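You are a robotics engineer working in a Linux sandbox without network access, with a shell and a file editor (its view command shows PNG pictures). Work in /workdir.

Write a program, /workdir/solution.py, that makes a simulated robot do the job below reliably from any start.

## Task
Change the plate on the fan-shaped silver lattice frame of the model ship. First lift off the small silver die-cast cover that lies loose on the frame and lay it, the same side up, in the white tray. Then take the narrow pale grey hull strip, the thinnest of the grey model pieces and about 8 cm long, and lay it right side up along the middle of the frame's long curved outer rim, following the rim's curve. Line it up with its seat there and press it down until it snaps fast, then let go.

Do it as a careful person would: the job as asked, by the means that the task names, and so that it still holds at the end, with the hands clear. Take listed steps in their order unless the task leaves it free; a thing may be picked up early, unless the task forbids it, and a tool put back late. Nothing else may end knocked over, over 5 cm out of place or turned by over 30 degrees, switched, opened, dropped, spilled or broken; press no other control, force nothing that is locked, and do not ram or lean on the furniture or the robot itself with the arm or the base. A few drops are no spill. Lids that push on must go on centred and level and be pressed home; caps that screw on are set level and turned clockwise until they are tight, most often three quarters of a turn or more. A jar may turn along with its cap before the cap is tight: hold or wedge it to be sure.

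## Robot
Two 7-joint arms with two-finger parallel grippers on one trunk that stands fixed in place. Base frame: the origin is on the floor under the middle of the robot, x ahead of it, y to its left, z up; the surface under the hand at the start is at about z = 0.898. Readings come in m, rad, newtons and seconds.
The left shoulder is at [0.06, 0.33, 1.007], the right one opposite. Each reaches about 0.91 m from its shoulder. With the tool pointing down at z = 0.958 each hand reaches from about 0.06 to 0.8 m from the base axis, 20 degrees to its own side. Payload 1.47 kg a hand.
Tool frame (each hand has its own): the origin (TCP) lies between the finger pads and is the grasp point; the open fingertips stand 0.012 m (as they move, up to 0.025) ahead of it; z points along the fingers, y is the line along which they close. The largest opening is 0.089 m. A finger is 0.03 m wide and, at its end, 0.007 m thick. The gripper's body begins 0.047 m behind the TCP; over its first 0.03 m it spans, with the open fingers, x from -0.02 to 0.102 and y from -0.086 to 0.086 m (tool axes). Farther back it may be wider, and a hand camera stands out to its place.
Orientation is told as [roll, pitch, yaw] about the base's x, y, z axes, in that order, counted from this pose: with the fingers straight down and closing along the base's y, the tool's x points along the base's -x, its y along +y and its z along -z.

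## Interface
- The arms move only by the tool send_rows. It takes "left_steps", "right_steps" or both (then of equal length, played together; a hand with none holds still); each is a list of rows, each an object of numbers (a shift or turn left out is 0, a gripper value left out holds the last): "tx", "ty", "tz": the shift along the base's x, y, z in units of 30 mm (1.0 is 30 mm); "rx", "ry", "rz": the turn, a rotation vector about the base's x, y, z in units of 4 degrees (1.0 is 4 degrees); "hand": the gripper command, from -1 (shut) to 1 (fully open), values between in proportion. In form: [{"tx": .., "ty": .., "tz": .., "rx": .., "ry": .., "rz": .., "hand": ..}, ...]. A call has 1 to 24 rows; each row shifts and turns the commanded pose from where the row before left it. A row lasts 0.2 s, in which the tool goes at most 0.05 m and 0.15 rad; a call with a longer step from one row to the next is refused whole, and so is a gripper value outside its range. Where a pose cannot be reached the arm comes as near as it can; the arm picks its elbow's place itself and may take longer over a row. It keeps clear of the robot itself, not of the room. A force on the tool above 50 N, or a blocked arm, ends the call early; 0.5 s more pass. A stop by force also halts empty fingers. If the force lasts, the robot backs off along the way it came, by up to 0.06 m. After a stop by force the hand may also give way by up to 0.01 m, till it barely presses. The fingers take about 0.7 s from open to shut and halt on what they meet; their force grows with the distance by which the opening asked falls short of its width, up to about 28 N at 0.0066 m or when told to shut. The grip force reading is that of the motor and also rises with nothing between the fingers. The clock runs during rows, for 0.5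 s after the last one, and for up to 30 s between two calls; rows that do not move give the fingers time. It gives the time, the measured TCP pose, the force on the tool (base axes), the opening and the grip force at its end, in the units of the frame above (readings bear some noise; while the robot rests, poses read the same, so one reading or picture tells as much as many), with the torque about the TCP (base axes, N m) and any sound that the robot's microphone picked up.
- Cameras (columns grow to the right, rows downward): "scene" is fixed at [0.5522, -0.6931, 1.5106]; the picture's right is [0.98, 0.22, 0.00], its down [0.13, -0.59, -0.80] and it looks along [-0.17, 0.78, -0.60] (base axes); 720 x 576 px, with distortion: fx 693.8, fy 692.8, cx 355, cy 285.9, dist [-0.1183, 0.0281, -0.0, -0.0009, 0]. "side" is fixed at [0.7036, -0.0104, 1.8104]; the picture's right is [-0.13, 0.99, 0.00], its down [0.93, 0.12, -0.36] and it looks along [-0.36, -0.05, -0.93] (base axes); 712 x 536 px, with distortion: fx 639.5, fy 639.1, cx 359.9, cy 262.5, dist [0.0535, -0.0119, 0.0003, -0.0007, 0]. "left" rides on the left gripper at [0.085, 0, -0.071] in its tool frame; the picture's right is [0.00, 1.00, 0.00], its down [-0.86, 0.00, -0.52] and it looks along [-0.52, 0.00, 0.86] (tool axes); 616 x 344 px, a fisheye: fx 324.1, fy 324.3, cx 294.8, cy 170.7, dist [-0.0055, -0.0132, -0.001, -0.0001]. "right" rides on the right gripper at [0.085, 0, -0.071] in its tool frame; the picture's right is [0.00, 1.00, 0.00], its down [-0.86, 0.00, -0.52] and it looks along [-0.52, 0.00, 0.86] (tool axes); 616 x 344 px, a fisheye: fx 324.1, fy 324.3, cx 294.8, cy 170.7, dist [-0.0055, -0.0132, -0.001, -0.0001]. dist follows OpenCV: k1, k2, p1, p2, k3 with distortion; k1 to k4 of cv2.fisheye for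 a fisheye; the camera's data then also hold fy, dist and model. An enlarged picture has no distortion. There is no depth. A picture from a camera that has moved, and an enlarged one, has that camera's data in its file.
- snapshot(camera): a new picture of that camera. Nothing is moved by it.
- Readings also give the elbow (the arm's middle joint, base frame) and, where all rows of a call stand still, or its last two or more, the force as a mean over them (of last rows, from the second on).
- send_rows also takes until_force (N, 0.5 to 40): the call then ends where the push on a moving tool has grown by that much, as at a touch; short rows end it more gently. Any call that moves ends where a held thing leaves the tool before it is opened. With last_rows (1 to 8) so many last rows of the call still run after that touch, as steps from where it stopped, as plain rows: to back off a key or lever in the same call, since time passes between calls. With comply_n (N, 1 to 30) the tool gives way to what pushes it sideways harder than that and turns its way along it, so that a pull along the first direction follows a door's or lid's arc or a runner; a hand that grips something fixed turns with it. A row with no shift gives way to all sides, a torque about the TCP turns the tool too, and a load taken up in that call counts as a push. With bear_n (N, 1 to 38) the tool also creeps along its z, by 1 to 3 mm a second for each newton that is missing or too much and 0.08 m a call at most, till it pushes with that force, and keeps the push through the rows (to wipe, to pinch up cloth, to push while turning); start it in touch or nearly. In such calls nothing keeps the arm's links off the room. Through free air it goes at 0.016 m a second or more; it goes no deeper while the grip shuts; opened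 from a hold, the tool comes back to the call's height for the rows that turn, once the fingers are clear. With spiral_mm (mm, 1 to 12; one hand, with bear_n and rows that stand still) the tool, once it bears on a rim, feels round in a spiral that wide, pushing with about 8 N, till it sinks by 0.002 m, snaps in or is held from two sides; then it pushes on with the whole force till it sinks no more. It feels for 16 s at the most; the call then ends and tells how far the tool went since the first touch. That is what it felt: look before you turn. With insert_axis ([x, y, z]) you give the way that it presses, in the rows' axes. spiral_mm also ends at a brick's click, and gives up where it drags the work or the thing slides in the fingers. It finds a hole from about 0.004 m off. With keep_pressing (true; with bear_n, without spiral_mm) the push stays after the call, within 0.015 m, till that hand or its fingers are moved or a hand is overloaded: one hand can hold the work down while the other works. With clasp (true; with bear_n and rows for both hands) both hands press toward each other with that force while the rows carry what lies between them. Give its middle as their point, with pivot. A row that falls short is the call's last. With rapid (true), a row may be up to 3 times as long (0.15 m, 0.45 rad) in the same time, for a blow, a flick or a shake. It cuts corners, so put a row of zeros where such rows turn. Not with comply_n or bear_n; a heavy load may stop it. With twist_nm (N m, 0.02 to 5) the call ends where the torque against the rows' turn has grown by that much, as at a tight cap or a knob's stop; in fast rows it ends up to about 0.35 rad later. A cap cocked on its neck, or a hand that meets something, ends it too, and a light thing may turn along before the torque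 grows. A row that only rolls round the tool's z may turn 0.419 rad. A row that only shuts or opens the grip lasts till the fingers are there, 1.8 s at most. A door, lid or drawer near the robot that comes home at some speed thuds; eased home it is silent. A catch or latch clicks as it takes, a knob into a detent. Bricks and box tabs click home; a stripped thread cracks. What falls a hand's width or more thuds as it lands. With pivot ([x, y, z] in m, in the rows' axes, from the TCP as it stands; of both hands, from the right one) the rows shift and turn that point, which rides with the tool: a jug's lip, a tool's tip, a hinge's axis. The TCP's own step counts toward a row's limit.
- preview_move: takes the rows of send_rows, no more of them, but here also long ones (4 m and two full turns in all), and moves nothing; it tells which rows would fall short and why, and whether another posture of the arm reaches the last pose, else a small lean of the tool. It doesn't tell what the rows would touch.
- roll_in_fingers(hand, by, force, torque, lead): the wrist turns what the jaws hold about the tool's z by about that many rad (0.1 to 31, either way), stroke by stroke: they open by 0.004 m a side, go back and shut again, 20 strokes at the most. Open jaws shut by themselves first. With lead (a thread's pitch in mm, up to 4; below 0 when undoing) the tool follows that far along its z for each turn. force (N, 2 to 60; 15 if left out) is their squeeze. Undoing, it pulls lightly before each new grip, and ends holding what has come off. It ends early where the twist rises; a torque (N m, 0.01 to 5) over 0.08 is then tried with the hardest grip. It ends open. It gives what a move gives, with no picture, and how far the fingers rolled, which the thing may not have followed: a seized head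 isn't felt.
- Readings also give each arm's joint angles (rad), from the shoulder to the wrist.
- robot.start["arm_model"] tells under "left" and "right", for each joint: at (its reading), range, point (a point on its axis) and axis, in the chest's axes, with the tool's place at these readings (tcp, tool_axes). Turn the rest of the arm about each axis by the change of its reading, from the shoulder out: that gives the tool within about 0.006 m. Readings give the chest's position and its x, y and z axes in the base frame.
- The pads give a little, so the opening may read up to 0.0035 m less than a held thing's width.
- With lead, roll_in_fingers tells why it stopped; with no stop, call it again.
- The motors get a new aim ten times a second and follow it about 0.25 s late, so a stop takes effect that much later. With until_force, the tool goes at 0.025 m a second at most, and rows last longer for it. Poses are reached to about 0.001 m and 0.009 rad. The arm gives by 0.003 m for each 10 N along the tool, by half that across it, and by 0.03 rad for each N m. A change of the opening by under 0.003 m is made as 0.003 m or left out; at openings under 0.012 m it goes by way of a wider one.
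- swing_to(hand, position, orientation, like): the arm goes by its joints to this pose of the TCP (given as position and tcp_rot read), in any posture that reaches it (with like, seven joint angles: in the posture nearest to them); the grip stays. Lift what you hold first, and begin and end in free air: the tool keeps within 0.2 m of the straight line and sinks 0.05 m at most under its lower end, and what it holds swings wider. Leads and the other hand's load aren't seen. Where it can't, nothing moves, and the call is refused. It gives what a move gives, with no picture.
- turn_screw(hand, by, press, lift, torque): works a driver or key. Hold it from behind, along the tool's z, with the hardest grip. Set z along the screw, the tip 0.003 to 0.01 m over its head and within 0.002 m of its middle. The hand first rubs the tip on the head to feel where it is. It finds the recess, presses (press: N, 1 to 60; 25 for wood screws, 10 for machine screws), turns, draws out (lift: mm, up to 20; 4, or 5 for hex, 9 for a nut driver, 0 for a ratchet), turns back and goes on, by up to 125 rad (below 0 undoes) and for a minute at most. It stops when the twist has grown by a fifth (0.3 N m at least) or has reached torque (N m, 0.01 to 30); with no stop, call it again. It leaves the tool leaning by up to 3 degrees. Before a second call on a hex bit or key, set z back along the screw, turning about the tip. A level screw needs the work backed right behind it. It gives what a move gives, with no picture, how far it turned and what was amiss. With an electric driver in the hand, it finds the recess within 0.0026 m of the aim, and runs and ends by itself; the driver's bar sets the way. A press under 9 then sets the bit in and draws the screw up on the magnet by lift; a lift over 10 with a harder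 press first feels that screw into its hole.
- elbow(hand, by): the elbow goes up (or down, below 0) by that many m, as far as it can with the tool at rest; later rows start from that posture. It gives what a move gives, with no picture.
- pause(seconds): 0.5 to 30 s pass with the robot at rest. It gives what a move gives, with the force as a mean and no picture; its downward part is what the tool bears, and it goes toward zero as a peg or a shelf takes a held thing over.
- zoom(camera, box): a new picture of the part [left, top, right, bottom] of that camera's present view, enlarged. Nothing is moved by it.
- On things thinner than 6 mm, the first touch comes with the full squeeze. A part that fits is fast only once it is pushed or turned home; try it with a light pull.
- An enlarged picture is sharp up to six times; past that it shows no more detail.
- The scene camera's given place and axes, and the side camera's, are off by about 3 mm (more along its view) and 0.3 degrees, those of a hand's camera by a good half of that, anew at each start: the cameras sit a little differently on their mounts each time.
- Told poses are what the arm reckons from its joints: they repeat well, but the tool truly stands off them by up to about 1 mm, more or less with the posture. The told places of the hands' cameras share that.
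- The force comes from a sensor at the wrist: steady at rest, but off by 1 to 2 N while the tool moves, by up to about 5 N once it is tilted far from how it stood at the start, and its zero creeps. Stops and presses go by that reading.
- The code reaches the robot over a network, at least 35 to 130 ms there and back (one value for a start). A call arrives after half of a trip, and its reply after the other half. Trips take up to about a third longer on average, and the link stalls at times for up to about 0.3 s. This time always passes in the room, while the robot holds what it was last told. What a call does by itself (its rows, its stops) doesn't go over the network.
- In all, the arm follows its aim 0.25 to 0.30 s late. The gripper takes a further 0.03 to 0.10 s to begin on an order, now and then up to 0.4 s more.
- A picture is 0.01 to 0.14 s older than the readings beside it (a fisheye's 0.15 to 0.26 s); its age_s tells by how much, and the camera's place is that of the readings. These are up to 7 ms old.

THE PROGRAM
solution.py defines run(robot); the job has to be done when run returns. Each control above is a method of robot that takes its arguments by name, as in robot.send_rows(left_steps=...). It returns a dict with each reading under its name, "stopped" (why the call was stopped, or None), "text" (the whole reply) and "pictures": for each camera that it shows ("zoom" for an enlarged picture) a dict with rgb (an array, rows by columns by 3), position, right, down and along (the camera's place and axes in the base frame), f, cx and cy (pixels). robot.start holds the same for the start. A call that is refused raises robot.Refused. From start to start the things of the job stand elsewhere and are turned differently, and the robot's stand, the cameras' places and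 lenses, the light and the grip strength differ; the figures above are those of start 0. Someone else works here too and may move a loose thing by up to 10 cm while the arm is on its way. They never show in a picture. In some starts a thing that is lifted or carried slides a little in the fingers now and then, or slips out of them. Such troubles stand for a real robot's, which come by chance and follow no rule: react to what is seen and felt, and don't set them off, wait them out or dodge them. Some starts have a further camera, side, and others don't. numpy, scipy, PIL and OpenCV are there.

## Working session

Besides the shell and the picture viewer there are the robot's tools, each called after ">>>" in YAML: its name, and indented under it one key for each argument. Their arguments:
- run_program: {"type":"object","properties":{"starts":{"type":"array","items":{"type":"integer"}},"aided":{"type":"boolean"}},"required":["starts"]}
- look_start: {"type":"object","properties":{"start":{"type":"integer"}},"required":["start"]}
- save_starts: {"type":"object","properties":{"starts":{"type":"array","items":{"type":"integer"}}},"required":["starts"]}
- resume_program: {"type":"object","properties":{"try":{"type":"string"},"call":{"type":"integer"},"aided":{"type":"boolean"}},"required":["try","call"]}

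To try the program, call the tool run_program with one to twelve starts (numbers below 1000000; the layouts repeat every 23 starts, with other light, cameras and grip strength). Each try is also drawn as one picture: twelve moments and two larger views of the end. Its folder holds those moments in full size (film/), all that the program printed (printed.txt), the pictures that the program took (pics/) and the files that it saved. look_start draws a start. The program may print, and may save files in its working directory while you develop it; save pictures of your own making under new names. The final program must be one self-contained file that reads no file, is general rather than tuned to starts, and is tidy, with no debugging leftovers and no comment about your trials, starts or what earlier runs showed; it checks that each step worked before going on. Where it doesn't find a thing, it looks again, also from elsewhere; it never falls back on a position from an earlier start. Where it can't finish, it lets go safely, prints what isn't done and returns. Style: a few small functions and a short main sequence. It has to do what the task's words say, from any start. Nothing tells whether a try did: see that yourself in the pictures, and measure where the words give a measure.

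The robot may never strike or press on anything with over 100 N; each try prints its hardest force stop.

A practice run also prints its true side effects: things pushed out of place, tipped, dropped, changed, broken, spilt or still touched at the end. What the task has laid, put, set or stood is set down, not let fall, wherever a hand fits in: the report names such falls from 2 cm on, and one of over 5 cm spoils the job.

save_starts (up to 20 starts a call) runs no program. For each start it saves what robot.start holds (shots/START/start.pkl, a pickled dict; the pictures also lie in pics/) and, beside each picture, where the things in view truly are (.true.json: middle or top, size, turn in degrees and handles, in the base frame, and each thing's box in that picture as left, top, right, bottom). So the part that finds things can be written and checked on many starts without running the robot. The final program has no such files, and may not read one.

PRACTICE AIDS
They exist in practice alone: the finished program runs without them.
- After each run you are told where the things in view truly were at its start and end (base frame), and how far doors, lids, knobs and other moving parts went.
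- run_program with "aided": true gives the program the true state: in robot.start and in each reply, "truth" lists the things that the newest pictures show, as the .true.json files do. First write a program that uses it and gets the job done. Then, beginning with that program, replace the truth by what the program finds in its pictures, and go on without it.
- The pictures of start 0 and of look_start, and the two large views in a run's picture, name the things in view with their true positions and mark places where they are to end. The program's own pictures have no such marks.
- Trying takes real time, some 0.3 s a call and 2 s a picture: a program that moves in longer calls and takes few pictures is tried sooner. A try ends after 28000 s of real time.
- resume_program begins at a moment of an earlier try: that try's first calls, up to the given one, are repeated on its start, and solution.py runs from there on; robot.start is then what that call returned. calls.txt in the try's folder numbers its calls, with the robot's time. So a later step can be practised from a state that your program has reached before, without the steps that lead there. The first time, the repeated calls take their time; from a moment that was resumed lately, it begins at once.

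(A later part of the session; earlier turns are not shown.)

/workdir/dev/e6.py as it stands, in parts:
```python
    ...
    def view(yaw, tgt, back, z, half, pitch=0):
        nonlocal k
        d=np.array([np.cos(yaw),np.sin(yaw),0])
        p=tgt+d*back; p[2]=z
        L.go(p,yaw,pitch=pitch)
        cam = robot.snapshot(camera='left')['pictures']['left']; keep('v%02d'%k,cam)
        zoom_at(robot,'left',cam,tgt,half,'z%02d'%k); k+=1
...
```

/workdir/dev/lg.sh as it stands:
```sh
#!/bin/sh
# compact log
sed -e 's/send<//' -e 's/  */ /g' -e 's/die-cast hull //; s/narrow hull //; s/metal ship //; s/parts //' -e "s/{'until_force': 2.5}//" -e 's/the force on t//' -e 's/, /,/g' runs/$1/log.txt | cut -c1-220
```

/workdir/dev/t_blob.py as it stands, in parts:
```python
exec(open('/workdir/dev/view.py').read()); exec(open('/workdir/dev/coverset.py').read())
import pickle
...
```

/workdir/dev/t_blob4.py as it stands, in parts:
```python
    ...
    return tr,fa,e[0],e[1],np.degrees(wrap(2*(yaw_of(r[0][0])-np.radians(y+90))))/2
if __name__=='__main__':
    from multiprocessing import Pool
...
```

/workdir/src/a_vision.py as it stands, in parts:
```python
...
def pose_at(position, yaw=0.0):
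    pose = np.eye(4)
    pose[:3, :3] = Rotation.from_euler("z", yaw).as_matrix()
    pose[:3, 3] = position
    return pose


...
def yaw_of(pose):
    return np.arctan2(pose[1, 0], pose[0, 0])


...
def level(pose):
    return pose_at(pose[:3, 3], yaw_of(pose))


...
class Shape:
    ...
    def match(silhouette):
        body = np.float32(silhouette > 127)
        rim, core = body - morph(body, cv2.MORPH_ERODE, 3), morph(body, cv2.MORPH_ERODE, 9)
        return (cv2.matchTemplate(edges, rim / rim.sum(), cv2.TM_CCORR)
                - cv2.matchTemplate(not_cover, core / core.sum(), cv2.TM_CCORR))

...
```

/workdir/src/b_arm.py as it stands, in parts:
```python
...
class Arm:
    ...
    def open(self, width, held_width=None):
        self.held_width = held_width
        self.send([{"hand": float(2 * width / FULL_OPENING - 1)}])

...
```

```bash
cd /workdir && dev/lg.sh 019_start9 | tail -n 24 | cut -c1-190; echo; dev/lg.sh 019_start1 | awk '/pick_strip|inspect/{f=1} f' | grep -v -E 'snapshot|find (frame|tray)' | cut -c1-170 | head -90
```

```text
 fit frame (540.9 -96.0 908.3 | -0.18 0.16 -0.19) -> (541.0 -97.5 908.4 | -0.20 0.18 -0.12) 0.26
 fit strip (512.0 -99.9 920.8 | 0.20 -0.00 -0.12) -> (513.9 -100.1 922.0 | 0.20 -0.01 -0.99) 0.66
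 54 94.6 R move n=3 p=[534.2,-94.6,937.7] rot=[-0.1,-0.1,-88.9] F=[-0.1,0.2,0.3] op=9.6 g=19 
 TRUE strip ([0.535,-0.102,0.914],-90.0,0)
 55 95.4 R move n=1 p=[534.8,-95.4,934.0] rot=[0.1,0.0,-89.5] F=[-0.1,0.2,0.1] op=9.6 g=19 
 TRUE strip ([0.535,-0.102,0.911],-90.0,0)
 56 97.0 R touch_down n=8  p=[534.6,-95.7,933.0] rot=[0.1,-0.1,-89.5] F=[-0.4,0.2,0.6] op=9.6 g=19 STOP  
 TRUE strip ([0.535,-0.102,0.91],-90.0,0)
 57 98.3 R touch_down n=7  p=[534.4,-95.9,933.0] rot=[0.1,-0.1,-89.5] F=[-0.2,0.3,0.4] op=9.6 g=19 STOP  
 TRUE strip ([0.535,-0.103,0.91],-90.0,0)
 58 99.7 R press_home n=4 {'bear_n': 14} p=[534.9,-95.7,932.7] rot=[0.2,0.2,-89.6] F=[-5.2,-1.0,14.2] op=9.6 g=19 
 TRUE strip ([0.535,-0.102,0.91],-90.0,1)
 59 102.8 R press_home n=2 {'bear_n': 14,'spiral_mm': 2} p=[535.0,-94.8,931.9] rot=[0.0,-0.2,-89.4] F=[-1.0,0.1,1.1] op=9.6 g=19 STOP it sank and bears again,or is held from two sides; the c
 TRUE strip ([0.535,-0.102,0.909],-90.0,0)
 60 103.9 R open n=1 p=[535.0,-94.8,931.9] rot=[0.1,-0.2,-89.4] F=[-0.2,-0.1,0.2] op=18.9 g=0 
 61 105.5 R move n=4 p=[535.2,-94.5,946.9] rot=[0.1,-0.1,-89.3] F=[-0.3,0.2,0.0] op=18.9 g=0 
 62 106.3 R move n=1 p=[534.5,-95.2,982.8] rot=[0.1,-0.2,-89.3] F=[-0.4,0.2,0.1] op=18.9 g=0 
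 63 snapshot {'camera': 'right'}
 fit frame (541.0 -97.5 908.4 | -0.20 0.18 -0.12) -> (541.1 -95.8 908.4 | -0.13 0.27 -0.11) 0.70
 64 zoom {'camera': 'right','box': [169,102,429,232]}
 fit strip (538.5 -93.9 911.4 | -0.13 0.27 -0.11) -> (539.1 -95.4 911.4 | -0.13 0.27 -0.31) 0.96
Not done: the strip is not fast on the rim
 65 107.7 R move n=2 p=[534.3,-94.8,1048.2] rot=[0.1,-0.2,-89.4] F=[-0.7,0.0,0.0] op=18.9 g=0 
 66 111.5 R move n=12 p=[332.2,-449.4,1168.6] rot=[-0.1,0.3,0.0] F=[-0.5,-0.2,-0.1] op=18.9 g=0 

 43 77.5 L pick_strip n=1 p=[447.8,201.3,922.4] rot=[0.0,-0.1,89.4] F=[-0.7,0.2,2.3] op=23.5 g=0 
 44 78.9 L open n=1 p=[447.1,200.9,922.3] rot=[0.0,0.0,89.4] F=[-0.3,-0.1,3.2] op=9.5 g=18 
 TRUE strip ([0.448,0.198,0.899],-92.0,0)
 45 81.3 L move n=5 p=[446.4,201.9,941.2] rot=[0.0,0.0,89.5] F=[0.0,0.0,0.1] op=9.5 g=19 
 TRUE strip ([0.447,0.199,0.918],-92.0,0)
 46 84.7 L move n=14 p=[535.9,-54.5,942.4] rot=[0.1,-0.1,89.5] F=[0.4,-0.5,0.0] op=9.5 g=19 
 TRUE strip ([0.536,-0.058,0.919],-92.0,0)
 fit frame (567.8 -54.8 906.6 | 0.00 0.00 -0.00) -> (570.4 -49.8 905.7 | 0.08 -0.06 0.00) 0.63
 48 zoom {'camera': 'left','box': [157,171,417,301]}
 fit frame (570.4 -49.8 905.7 | 0.08 -0.06 0.00) -> (570.3 -49.3 905.7 | 0.07 -0.06 0.05) 0.36
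 fit strip (537.8 -53.4 920.2 | 0.17 0.10 0.01) -> (536.1 -54.8 920.0 | 0.19 0.10 -1.81) 0.60
 49 86.5 L move n=4 p=[567.9,-47.7,938.2] rot=[0.0,-0.1,91.2] F=[0.2,-0.5,-0.6] op=9.5 g=18 
 TRUE strip ([0.568,-0.051,0.915],-90.0,0)
 50 87.3 L move n=1 p=[566.8,-47.0,935.6] rot=[0.0,-0.1,91.6] F=[-0.1,-0.2,-0.2] op=9.5 g=18 
 TRUE frame ([0.481,-0.049,0.903],-89.0,0)
 TRUE strip ([0.567,-0.05,0.912],-89.0,0)
 51 89.1 L touch_down n=9  p=[566.9,-46.9,933.4] rot=[0.1,0.0,91.6] F=[0.2,-0.4,0.7] op=9.5 g=18 STOP  
 TRUE strip ([0.567,-0.05,0.91],-90.0,0)
 52 90.4 L touch_down n=7  p=[566.9,-47.0,933.4] rot=[0.1,0.0,91.6] F=[0.6,-0.2,1.0] op=9.5 g=19 STOP  
 TRUE strip ([0.567,-0.05,0.91],-89.0,0)
 53 91.8 L press_home n=4 {'bear_n': 14} p=[567.1,-47.0,933.2] rot=[-0.2,0.1,91.6] F=[-5.5,2.8,14.9] op=9.5 g=18 
 TRUE strip ([0.568,-0.05,0.91],-89.0,0)
 54 108.7 L press_home n=2 {'bear_n': 14,'spiral_mm': 2} p=[566.1,-46.5,932.4] rot=[-0.4,0.6,91.1] F=[0.5,-1.6,7.6] op=9.5 g=18 {'the left tool went since the first touch
 TRUE frame ([0.481,-0.05,0.903],-89.0,0)
 TRUE strip ([0.567,-0.05,0.91],-90.0,0)
 55 109.9 L move n=3 p=[564.3,-45.4,935.7] rot=[0.1,0.4,91.6] F=[-0.1,-0.2,0.2] op=9.5 g=19 
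 TRUE frame ([0.48,-0.049,0.903],-88.0,0)
 TRUE strip ([0.565,-0.049,0.913],-89.0,0)
 56 111.0 L move n=2 p=[541.3,-47.4,942.1] rot=[-0.2,-0.2,91.2] F=[0.1,-0.2,-0.1] op=9.5 g=19 
 TRUE strip ([0.542,-0.05,0.919],-90.0,1)
 fit frame (570.3 -49.3 905.7 | 0.07 -0.06 0.05) -> (568.6 -46.6 906.1 | 0.11 -0.05 1.58) 0.63
 58 zoom {'camera': 'left','box': [161,168,421,298]}
 fit frame (568.6 -46.6 906.1 | 0.11 -0.05 1.58) -> (568.4 -45.9 906.1 | 0.11 -0.07 1.74) 0.32
 fit strip (541.6 -47.6 919.7 | 0.32 -0.24 -0.15) -> (541.9 -46.6 920.6 | 0.34 -0.25 0.13) 0.61
 59 112.6 L move n=3 p=[565.4,-44.3,938.0] rot=[0.0,0.2,93.0] F=[0.1,-0.4,-0.2] op=9.5 g=19 
 TRUE strip ([0.566,-0.047,0.915],-88.0,1)
 60 113.4 L move n=1 p=[564.8,-45.1,935.2] rot=[0.4,-0.1,92.5] F=[0.1,0.1,-0.1] op=9.5 g=18 
 TRUE strip ([0.565,-0.048,0.912],-89.0,1)
 61 114.9 L touch_down n=9  p=[565.1,-45.1,933.1] rot=[0.4,-0.1,92.4] F=[-0.1,-0.2,0.1] op=9.5 g=19 STOP  
 TRUE strip ([0.566,-0.048,0.91],-89.0,1)
 62 116.2 L touch_down n=7  p=[565.1,-45.0,932.9] rot=[0.4,0.0,92.4] F=[0.2,-0.2,0.3] op=9.5 g=19 STOP  
 63 117.6 L press_home n=4 {'bear_n': 14} p=[565.5,-45.1,932.6] rot=[0.1,0.2,92.4] F=[-3.4,1.0,14.1] op=9.5 g=18 
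 TRUE strip ([0.566,-0.049,0.91],-89.0,0)
 64 134.5 L press_home n=2 {'bear_n': 14,'spiral_mm': 2} p=[566.5,-46.0,932.2] rot=[-0.1,0.1,91.3] F=[0.3,0.1,8.2] op=9.5 g=19 {'the left tool went since the first touch'
 TRUE frame ([0.481,-0.049,0.903],-89.0,0)
 TRUE strip ([0.567,-0.049,0.91],-90.0,0)
 65 135.7 L move n=3 p=[565.4,-45.6,936.3] rot=[0.2,-0.1,92.7] F=[0.2,0.1,-0.2] op=9.5 g=18 
 TRUE frame ([0.48,-0.049,0.903],-88.0,0)
 TRUE strip ([0.566,-0.049,0.914],-88.0,0)
 66 136.7 L move n=2 p=[537.8,-45.7,942.5] rot=[0.1,0.0,92.7] F=[-0.1,0.2,-0.2] op=9.5 g=19 
 TRUE strip ([0.538,-0.049,0.92],-88.0,0)
 fit frame (568.4 -45.9 906.1 | 0.11 -0.07 1.74) -> (567.8 -46.0 905.4 | 0.22 0.04 1.55) 0.64
 68 zoom {'camera': 'left','box': [161,171,421,301]}
 fit frame (567.8 -46.0 905.4 | 0.22 0.04 1.55) -> (568.7 -45.7 905.5 | 0.22 0.05 1.56) 0.34
 fit strip (538.2 -45.0 921.0 | 0.11 0.09 1.68) -> (538.3 -45.7 921.7 | 0.13 0.09 1.48) 0.60
 69 138.3 L move n=3 p=[566.3,-43.6,935.5] rot=[0.0,0.0,92.7] F=[0.3,0.0,0.1] op=9.5 g=18 
 TRUE strip ([0.567,-0.047,0.913],-88.0,0)
 70 139.2 L move n=1 p=[565.4,-44.6,933.8] rot=[-0.1,0.0,92.7] F=[0.1,0.3,-0.1] op=9.5 g=18 
 TRUE strip ([0.566,-0.048,0.911],-88.0,0)
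 71 140.6 L touch_down n=9  p=[565.8,-44.4,932.4] rot=[-0.1,0.0,92.7] F=[0.3,0.4,1.0] op=9.5 g=19 STOP  
 TRUE strip ([0.566,-0.048,0.91],-88.0,0)
 72 141.9 L touch_down n=8  p=[565.9,-44.5,932.4] rot=[-0.1,0.0,92.7] F=[0.1,0.5,1.2] op=9.5 g=19 STOP  
 73 143.4 L press_home n=4 {'bear_n': 14} p=[566.0,-44.6,932.1] rot=[-0.4,0.2,92.7] F=[-3.1,2.1,13.5] op=9.5 g=18 
 TRUE strip ([0.567,-0.048,0.91],-88.0,1)
 74 160.2 L press_home n=2 {'bear_n': 14,'spiral_mm': 2} p=[567.8,-45.0,931.7] rot=[-0.4,0.1,91.8] F=[0.2,1.3,7.6] op=9.5 g=18 {'the left tool went since the first touch'
 TRUE frame ([0.482,-0.05,0.903],-87.0,0)
 TRUE strip ([0.569,-0.048,0.91],-89.0,0)
 75 161.4 L move n=3 p=[566.8,-45.2,935.5] rot=[-0.4,0.1,92.8] F=[0.2,-0.1,-0.3] op=9.5 g=18 
 TRUE strip ([0.567,-0.048,0.914],-88.0,0)
 76 162.5 L move n=2 p=[538.7,-44.5,942.0] rot=[0.0,-0.1,92.9] F=[0.4,0.4,-0.3] op=9.5 g=18 
 TRUE strip ([0.539,-0.047,0.92],-88.0,0)
 TRUE strip ([0.539,-0.048,0.92],-88.0,0)
 fit frame (568.7 -45.7 905.5 | 0.22 0.05 1.56) -> (570.6 -45.3 905.5 | 0.23 0.07 2.78) 0.64
 78 zoom {'camera': 'left','box': [161,171,421,301]}
 fit frame (570.6 -45.3 905.5 | 0.23 0.07 2.78) -> (570.3 -45.4 905.5 | 0.23 0.08 2.77) 0.36
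 fit strip (539.2 -44.5 921.2 | 0.24 -0.02 1.65) -> (539.2 -44.6 921.9 | 0.28 -0.03 1.76) 0.64
 79 164.0 L move n=3 p=[566.4,-43.8,936.1] rot=[0.3,0.2,93.9] F=[0.0,0.2,0.0] op=9.5 g=18 
 TRUE strip ([0.567,-0.047,0.914],-87.0,1)
 80 164.8 L move n=1 p=[567.2,-44.3,933.0] rot=[0.0,-0.3,93.8] F=[0.3,-0.6,0.2] op=9.5 g=18 
 TRUE strip ([0.568,-0.047,0.911],-87.0,1)
 81 166.4 L touch_down n=9  p=[567.3,-43.9,931.9] rot=[0.1,-0.2,93.9] F=[-0.2,-0.2,0.7] op=9.5 g=19 STOP  
 TRUE strip ([0.568,-0.047,0.91],-87.0,0)
 82 167.7 L touch_down n=8  p=[567.4,-44.0,931.8] rot=[0.1,-0.2,93.9] F=[-0.3,0.2,0.7] op=9.5 g=18 STOP  
 83 169.1 L press_home n=4 {'bear_n': 14} p=[567.7,-44.2,931.5] rot=[-0.1,0.1,93.8] F=[-3.3,1.7,13.5] op=9.5 g=18 
 TRUE strip ([0.569,-0.047,0.91],-87.0,0)
 84 185.9 L press_home n=2 {'bear_n': 14,'spiral_mm': 2} p=[568.7,-42.3,931.5] rot=[0.0,0.0,93.8] F=[-2.9,2.8,10.7] op=9.5 g=18 {'the left tool went since the first touch
 TRUE frame ([0.483,-0.053,0.903],-84.0,0)
 TRUE strip ([0.569,-0.046,0.91],-87.0,1)
 85 187.2 L move n=3 p=[568.2,-42.7,934.5] rot=[0.1,-0.1,95.3] F=[0.2,0.0,-0.1] op=9.5 g=18 
 TRUE strip ([0.569,-0.046,0.913],-86.0,1)
```

```bash
cd /workdir && cat > dev/seatstats.py <<'E'
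exec(open('/workdir/dev/view.py').read())
import re,ast
def P(s):
    v=[float(x) for x in s.replace('|',' ').split()]; p=pose_at(np.array(v[:3])/1000); p[:3,:3]=Rotation.from_euler('xyz',v[3:],degrees=True).as_matrix(); return p
def parse(run):
    ev=[]
    for l in open(f'runs/{run}/log.txt'):
        m=re.match(r'\s*(\d+)\s+(\S+) ([LR]) (\S+) n=\d+ (.*?) ?p=(\[.*?\]) rot=(\[.*?\]) F=(\[.*?\]) op=(\S+)',l)
        if m: ev.append(dict(k='move',n=int(m[1]),side=m[3],who=m[4],opt=m[5],pose=P(' '.join(map(str,ast.literal_eval(m[6])+ast.literal_eval(m[7])))),F=ast.literal_eval(m[8]),op=float(m[9]),snap="'snap" in l.split('op=')[1],pop='pop' in l)); continue
        m=re.match(r'\s*fit (\w+) \((.*?)\) -> \((.*?)\) (\S+)',l)
        if m: ev.append(dict(k='fit',name=m[1],guess=P(m[2]),pose=P(m[3]),share=float(m[4]))); continue
        m=re.match(r'\s*(\d+) (zoom|snapshot)',l)
        if m: ev.append(dict(k=m[2],n=int(m[1])))
    return ev
if __name__=='__main__':
  for run in sys.argv[1:]:
    ev=parse(run); hand=None; goal=None
    for i,e in enumerate(ev):
        if e['k']=='move':
            if 9<e['op']<11 and (hand is None or not 9<hop<11): gz=e['pose'][2,3]
            hand=e['pose']; hop=e['op']
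            if goal is not None and ('touch_down' in e['who'] or 'press' in e['who'].split('<')[0] or 'let_go' in e['who'] and e['who'].startswith('open')):
                d=(np.linalg.inv(level(fr))@(hand@held))[:3,3]*1000
                print('     %-12s strip in frame %5.2f %5.2f yaw %5.2f  dz %.1f F %s %s'%(e['who'].split('<')[0],d[0],d[1],np.degrees(yaw_of(hand@held)-yaw_of(fr)),(hand[2,3]-gz)*1000,e['F'],'SNAP' if e['snap'] else ''))
                if e['who'].startswith('open') : goal=None
        if e['k']=='fit' and e['name']=='frame': fr0=e['pose']
        if e['k']=='fit' and e['name']=='strip' and 9<hop<11:
            fr=fr0; held=np.linalg.inv(hand)@e['pose']; goal=1
            print(run,side if (side:=[x for x in ev[:i] if x['k']=='move'][-1]['side']) else '','fit height - known height %.2f'%(1000*(e['pose'][2,3]-fr[2,3]-(hand[2,3]-gz))+5.7))
E
python3 dev/seatstats.py 014_start0 015_start4 016_start1 019_start6 019_start7 019_start8 019_start9 | grep -v 'open  '; python3 dev/seatstats.py 019_start1 | head -10
```

```text
019_start1 L fit height - known height -0.10
     send         strip in frame -3.19  2.07 yaw  0.24  dz 11.1 F [0.2, -0.4, 0.7] 
     send         strip in frame -3.19  1.97 yaw  0.24  dz 11.1 F [0.6, -0.2, 1.0] 
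019_start1 L fit height - known height 0.40
     send         strip in frame -2.89  1.65 yaw -0.41  dz 10.8 F [-0.1, -0.2, 0.1] 
     send         strip in frame -2.89  1.72 yaw -0.41  dz 10.6 F [0.2, -0.2, 0.3] 
019_start1 L fit height - known height 1.70
     send         strip in frame -2.29  1.37 yaw -0.08  dz 10.1 F [0.3, 0.4, 1.0] 
     send         strip in frame -2.19  1.26 yaw -0.08  dz 10.1 F [0.1, 0.5, 1.2] 
019_start1 L fit height - known height 2.40Traceback (most recent call last):
  File "/workdir/dev/seatstats.py", line 17, in <module>
    ev=parse(run); hand=None; goal=None
  File "/workdir/dev/seatstats.py", line 7, in parse
    for l in open(f'runs/{run}/log.txt'):
             ~~~~^^^^^^^^^^^^^^^^^^^^^^^
FileNotFoundError: [Errno 2] No such file or directory: 'runs/014_start0/log.txt'
```

```bash
cd /workdir && ls && cat build.sh && cat src/a_vision.py
```

```text
__pycache__
build.sh
dev
m0.png
m1.png
mont.py
pics
runs
shots
solution.py
src
src_v1
start0
summ.py
t.py
#!/bin/sh
cd /workdir
cat src/a_vision.py src/b_arm.py src/c_task.py > src/main.py
if [ "$1" = final ]; then cp src/main.py solution.py; else cat src/main.py dev/tail.py $1 > solution.py; fi
python3 -m py_compile solution.py && wc -l solution.py
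"""Moves the die-cast cover from the ship frame into the tray, then snaps the hull strip onto the rim.

Lengths are in metres and angles in radians, except for the outlines, which are in millimetres.
A pose is a 4 x 4 matrix in the base frame; the origin of each thing lies on its top face.
"""
import cv2
import numpy as np
from scipy.ndimage import gaussian_filter1d, map_coordinates, maximum_filter
from scipy.spatial.transform import Rotation

MM = 0.001
TABLE_Z = 0.898
WORK_CENTRE, WORK_RADIUS = (0.5, 0.0), 0.45
FULL_OPENING = 0.0887
FINGER_LENGTH = 0.025        # from the TCP to the tips of nearly shut fingers
CARRY_Z = TABLE_Z + 0.044    # the TCP's height at which the held strip clears the frame and its screws
COVER_LIFT = 0.027           # takes all of the held cover over the tray's walls, however it lay
COVER_WIDTH, STRIP_WIDTH = 25.3 * MM, 9.7 * MM      # as the fingers read them
UPRIGHT_REACH = 0.675        # from the shoulder, with the fingers straight down


# ---------------------------------------------------------------- poses

def pose_at(position, yaw=0.0):
    pose = np.eye(4)
    pose[:3, :3] = Rotation.from_euler("z", yaw).as_matrix()
    pose[:3, 3] = position
    return pose


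def shifted(x=0.0, y=0.0, z=0.0):
    return pose_at((x, y, z))


def at_height(pose, z):
    return shifted(z=z - pose[2, 3]) @ pose


def yaw_of(pose):
    return np.arctan2(pose[1, 0], pose[0, 0])


def wrap(angle, around=0.0):
    return (angle - around + np.pi) % (2 * np.pi) - np.pi + around


def distance(a, b):
    """The horizontal distance between two poses."""
    return np.linalg.norm(a[:2, 3] - b[:2, 3])


def level(pose):
    return pose_at(pose[:3, 3], yaw_of(pose))


QUARTER_TURN, HALF_TURN = pose_at((0, 0, 0), np.pi / 2), pose_at((0, 0, 0), np.pi)


# ---------------------------------------------------------------- shapes

class Shape:
    """A thing's top face: counter-clockwise polygons, and points with outward normals along their edges.

    All in millimetres: its height over the table, the cell size at which it is searched for,
    the spacing of the points, and the width of its edges.
    """

    def __init__(self, name, polygons, height, cell, spacing, edge):
        self.name, self.height, self.cell, self.edge = name, height * MM, cell * MM, edge * MM
        polygons = [np.array(p, np.float32) for p in polygons]
        edges = []
        for polygon in polygons:
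            for a, b in zip(polygon, np.roll(polygon, -1, axis=0)):
                count = max(1, round(np.linalg.norm(b - a) / spacing))
                normal = np.array([b[1] - a[1], a[0] - b[0]]) / np.linalg.norm(b - a)
                for share in (np.arange(count) + 0.5) / count:
                    point = a + share * (b - a)
                    outside = tuple(map(float, point + 3 * normal))
                    if all(cv2.pointPolygonTest(p, outside, True) < -2.5 for p in polygons):
                        edges.append([*point * MM, 0, *normal, 0])
        self.points, self.normals = np.hsplit(np.array(edges), 2)
        self.polygons = [p * MM for p in polygons]


def bar(a, b, width):
    side = np.array([b[1] - a[1], a[0] - b[0]]) / np.linalg.norm(b - a) * width / 2
    return [a + side, b + side, b - side, a - side]


def lattice():
    """The frame's spokes and arcs; the origin is the middle of the outer rim, x points outward."""
    radii, arc_widths = (114.4, 169.1, 224.0, 278.8), (6.4, 6.5, 6.8, 6.9)

    def node(radius, degrees):
        return radius * np.array([np.cos(np.radians(degrees)), np.sin(np.radians(degrees))]) - (radii[-1], 0)

    spokes = [bar(node(radii[0], a), node(radii[-1], a), 7.5) for a in range(-30, 31, 15)]
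    return spokes + [bar(node(r, a), node(r, a + 10), width)
                     for r, width in zip(radii, arc_widths) for a in range(-30, 30, 10)]


FRAME = Shape("frame", lattice(), height=9, cell=3, spacing=3, edge=1)
TRAY = Shape("tray", [[(60, -72), (60, 72), (52, 80), (-52, 80), (-60, 72), (-60, -72), (-52, -80), (52, -80)]],
             height=22, cell=4, spacing=4, edge=4)
COVER = Shape("cover", [[(-12.5, -40), (6.5, -38), (12.5, -20), (12.5, 20), (6.5, 38), (-12.5, 40)]],
              height=16, cell=1.5, spacing=1.5, edge=2.5)
STRIP = Shape("strip", [[(3.7, -40.25), (3.43, -30.6), (3.18, -22.6), (2.95, -12.7), (2.83, -2.7), (2.76, 7.2),
                         (2.64, 17.2), (2.49, 25.1), (2.29, 33.85), (-5.54, 31.65), (-5.87, 26.1), (-6.2, 21.1),
                         (-6.53, 15.2), (-6.72, 9.2), (-6.8, 3.2), (-6.8, -2.7), (-6.69, -8.7), (-6.39, -14.7),
                         (-5.93, -19.7), (-5.26, -24.6), (-4.51, -29.6), (-3.73, -34.6)]],
              height=3.3, cell=1.5, spacing=0.7, edge=1)
SEAT = shifted(-2.6 * MM, 1.9 * MM, 3.0 * MM) # the fitted strip, seen from the frame


# ---------------------------------------------------------------- seeing

def project(picture, points):
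    """The pixels (column, row) at which points of the base frame appear."""
    rays = (points - picture["position"]) @ np.array([picture[k] for k in ("right", "down", "along")]).T
    a, b = np.moveaxis(rays[..., :2] / np.maximum(rays[..., 2:], 1e-6), -1, 0)
    k, r2 = picture.get("dist"), a * a + b * b
    if picture.get("model") == "fisheye":
        angle = np.arctan(np.sqrt(r2))
        scale = angle * np.polyval([*k[::-1], 1], angle ** 2) / np.sqrt(r2 + 1e-18)
        a, b = a * scale, b * scale
    elif k is not None:
        scale = np.polyval([k[4], k[1], k[0], 1], np.minimum(r2, 2))
        a, b = (a * scale + 2 * k[2] * a * b + k[3] * (r2 + 2 * a * a),
                b * scale + 2 * k[3] * a * b + k[2] * (r2 + 2 * b * b))
    return np.stack([picture["cx"] + picture["f"] * a, picture["cy"] + picture.get("fy", picture["f"]) * b], -1)


def brightness(picture, points):
    """The grey values at which points of the base frame appear; NaN outside the picture."""
    if "grey" not in picture:
        picture["grey"] = picture["rgb"].mean(axis=2)
    pixels = project(picture, points)
    return map_coordinates(picture["grey"], [pixels[..., 1], pixels[..., 0]], order=1, cval=np.nan)


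def edge_offsets(picture, points, normals, reach, blur):
    """How far along each normal the picture turns from bright to dark, and where it does so clearly."""
    steps = np.linspace(-reach, reach, 41)
    step, row = steps[1] - steps[0], np.arange(len(points))
    profiles = brightness(picture, points[:, None] + steps[:, None] * normals[:, None])
    seen, profiles = np.isfinite(profiles).all(axis=1), np.nan_to_num(profiles)
    slopes = -gaussian_filter1d(profiles, max(1.2, blur / step), axis=1, order=1, mode="nearest")
    peak = slopes[:, 1:-1].argmax(axis=1) + 1
    before, at, after = (slopes[row, peak + i] for i in (-1, 0, 1))
    offsets = steps[peak] + step * np.clip(0.5 * (before - after) / (before - 2 * at + after - 1e-9), -1, 1)
    inner, outer = (profiles[row, np.clip(peak + i, 0, 40)] for i in (-8, 8))
    return offsets, seen & (inner - outer > 4 + 0.1 * inner), seen


def fit(picture, shape, guess, reach, lift=0.01 * MM, tilt=1e-4):
    """Fits the shape's outline to the picture's edges within reach of a guessed pose.

    lift and tilt tell how unsure the guess's height and slope are. Returns the pose and the share
    of the outline in view that lies on edges.
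    """
    pose, moved = guess.copy(), np.zeros(6)
    prior = np.diag(1 / np.array([0.05, 0.05, lift, tilt, tilt, 1.0]) ** 2)
    pixel = np.linalg.norm(guess[:3, 3] - picture["position"]) / picture["f"]
    finest = max(shape.edge, 2.5 * pixel)
    for span in np.geomspace(max(reach, finest), finest, 7):
        arms, normals, up = shape.points @ pose[:3, :3].T, shape.normals @ pose[:3, :3].T, pose[:3, 2]
        offsets, clear, seen = edge_offsets(picture, arms + pose[:3, 3], normals, span, 0.7 * pixel)
        rays = arms + pose[:3, 3] - picture["position"]
        gains = normals - np.outer((normals * rays).sum(axis=1) / (rays @ up), up)
        jacobian, change = np.hstack([gains, np.cross(arms, gains)]), np.zeros(6)
        for tolerance in np.geomspace(span, span / 7, 8):
            weights = clear / (1 + ((offsets - jacobian @ change) / tolerance) ** 2) / (0.5 * span) ** 2
            change = np.linalg.solve(jacobian.T * weights @ jacobian + prior,
                                     jacobian.T @ (weights * offsets) - prior @ moved)
        moved += change
        pose[:3, 3] += change[:3]
        pose[:3, :3] = Rotation.from_rotvec(change[3:]).as_matrix() @ pose[:3, :3]
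    on_edge = clear & (np.abs(offsets - jacobian @ change) < 0.3 * finest)
    return pose, on_edge.sum() / max(seen.sum(), 0.5 * len(seen))


def top_view(picture, z, centre, radius, cell):
    """A level grid of points round centre, and the grey values there; what is out of view counts as dark."""
    axis = np.arange(-radius, radius, cell)
    grid = np.stack(np.broadcast_arrays(centre[0] + axis, centre[1] + axis[:, None], z), axis=-1)
    view = brightness(picture, grid)
    return grid, np.float32(np.nan_to_num(view, nan=np.percentile(picture["grey"], 25)))


def best_matches(grid, shape, match):
    """Tries the shape's silhouette at all turns; match scores it at all places. Returns four poses with scores."""
    best, best_yaw = np.zeros((2, *grid.shape[:2]))
    for yaw in np.radians(np.arange(0, 360, 4)):
        corners = [p @ pose_at((0, 0, 0), yaw)[:2, :2].T / shape.cell for p in shape.polygons]
        low = np.floor(np.vstack(corners).min(axis=0)).astype(int) - 4
        size = np.ceil(np.vstack(corners).max(axis=0)).astype(int) + 5 - low
        silhouette = np.zeros(4 * size[::-1], np.uint8)
        for polygon in corners:
            cv2.fillPoly(silhouette, [np.round(4 * (polygon - low) + 1.5).astype(np.int32)], 255)
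        scores = match(np.float32(cv2.resize(silhouette, tuple(size), interpolation=cv2.INTER_AREA)))
        scores = cv2.warpAffine(scores, np.c_[np.eye(2), -low], best.shape)
        best_yaw[scores > best], best = yaw, np.maximum(best, scores)
    peaks = np.argwhere((best == maximum_filter(best, 11)) & (best > 0.3))
    peaks = sorted(map(tuple, peaks), key=lambda peak: -best[peak])[:4]
    return [(pose_at(grid[peak], best_yaw[peak]), best[peak]) for peak in peaks]


def find(picture, shape, centre=WORK_CENTRE, radius=WORK_RADIUS):
    """The best pose of a bright shape in the picture, and a score from 0 to 1."""
    grid, view = top_view(picture, TABLE_Z + shape.height, centre, radius, shape.cell)
    view += 3 * (np.indices(view.shape).sum(axis=0) % 2)        # keeps blank areas from matching
    best = None, 0.0
    for guess, likeness in best_matches(grid, shape, lambda s: cv2.matchTemplate(view, s, cv2.TM_CCOEFF_NORMED)):
        for turned in (guess, guess @ HALF_TURN):
            pose, share = fit(picture, shape, turned, 3 * shape.cell, lift=3 * MM, tilt=0.005)
            if share * likeness ** 0.5 > best[1]:
                best = pose, share * likeness ** 0.5
    return best


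def morph(image, operation, size):
    return cv2.morphologyEx(image, operation, cv2.getStructuringElement(cv2.MORPH_ELLIPSE, (size, size)))


def inside_tray(tray, points):
    """How far points lie inside the tray's outline."""
    return (TRAY.polygons[0].max(axis=0) - np.abs((points - tray[:3, 3]) @ tray[:3, :2])).min(axis=-1)


def find_cover(picture, tray, place):
    """The cover's pose near a place, or None.

    Outside the tray it is a bright patch wider than the frame's bars; inside, only its dark outline shows.
    """
    grid, view = top_view(picture, TABLE_Z + COVER.height, place[:2, 3], 0.17, COVER.cell)
    view, depth = np.log(view + 10), inside_tray(tray, grid)
    dark = np.percentile(view, 25)
    patches = morph(np.where(depth < -2 * MM, view, dark), cv2.MORPH_OPEN, 7)
    edges = (morph(patches, cv2.MORPH_GRADIENT, 3) / 0.3 * (depth < -4 * MM)
             + morph(cv2.GaussianBlur(view, (0, 0), 0.6), cv2.MORPH_BLACKHAT, 5) / 0.05 * (depth > 11 * MM))
    edges = morph(np.minimum(edges, 1) ** 2, cv2.MORPH_DILATE, 3)
    not_cover = np.maximum(edges, (patches < dark + 0.25) & (depth < -4 * MM))

    def match(silhouette):
        body = np.float32(silhouette > 127)
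        rim, core = body - morph(body, cv2.MORPH_ERODE, 3), morph(body, cv2.MORPH_ERODE, 9)
        return (cv2.matchTemplate(edges, rim / rim.sum(), cv2.TM_CCORR)
                - cv2.matchTemplate(not_cover, core / core.sum(), cv2.TM_CCORR))

    found = [(score - 20 * distance(pose, place) ** 2, pose) for pose, score in best_matches(grid, COVER, match)]
    score, pose = max(found, key=lambda pair: pair[0], default=(0, None))
    return pose if score > 0.5 else None
```

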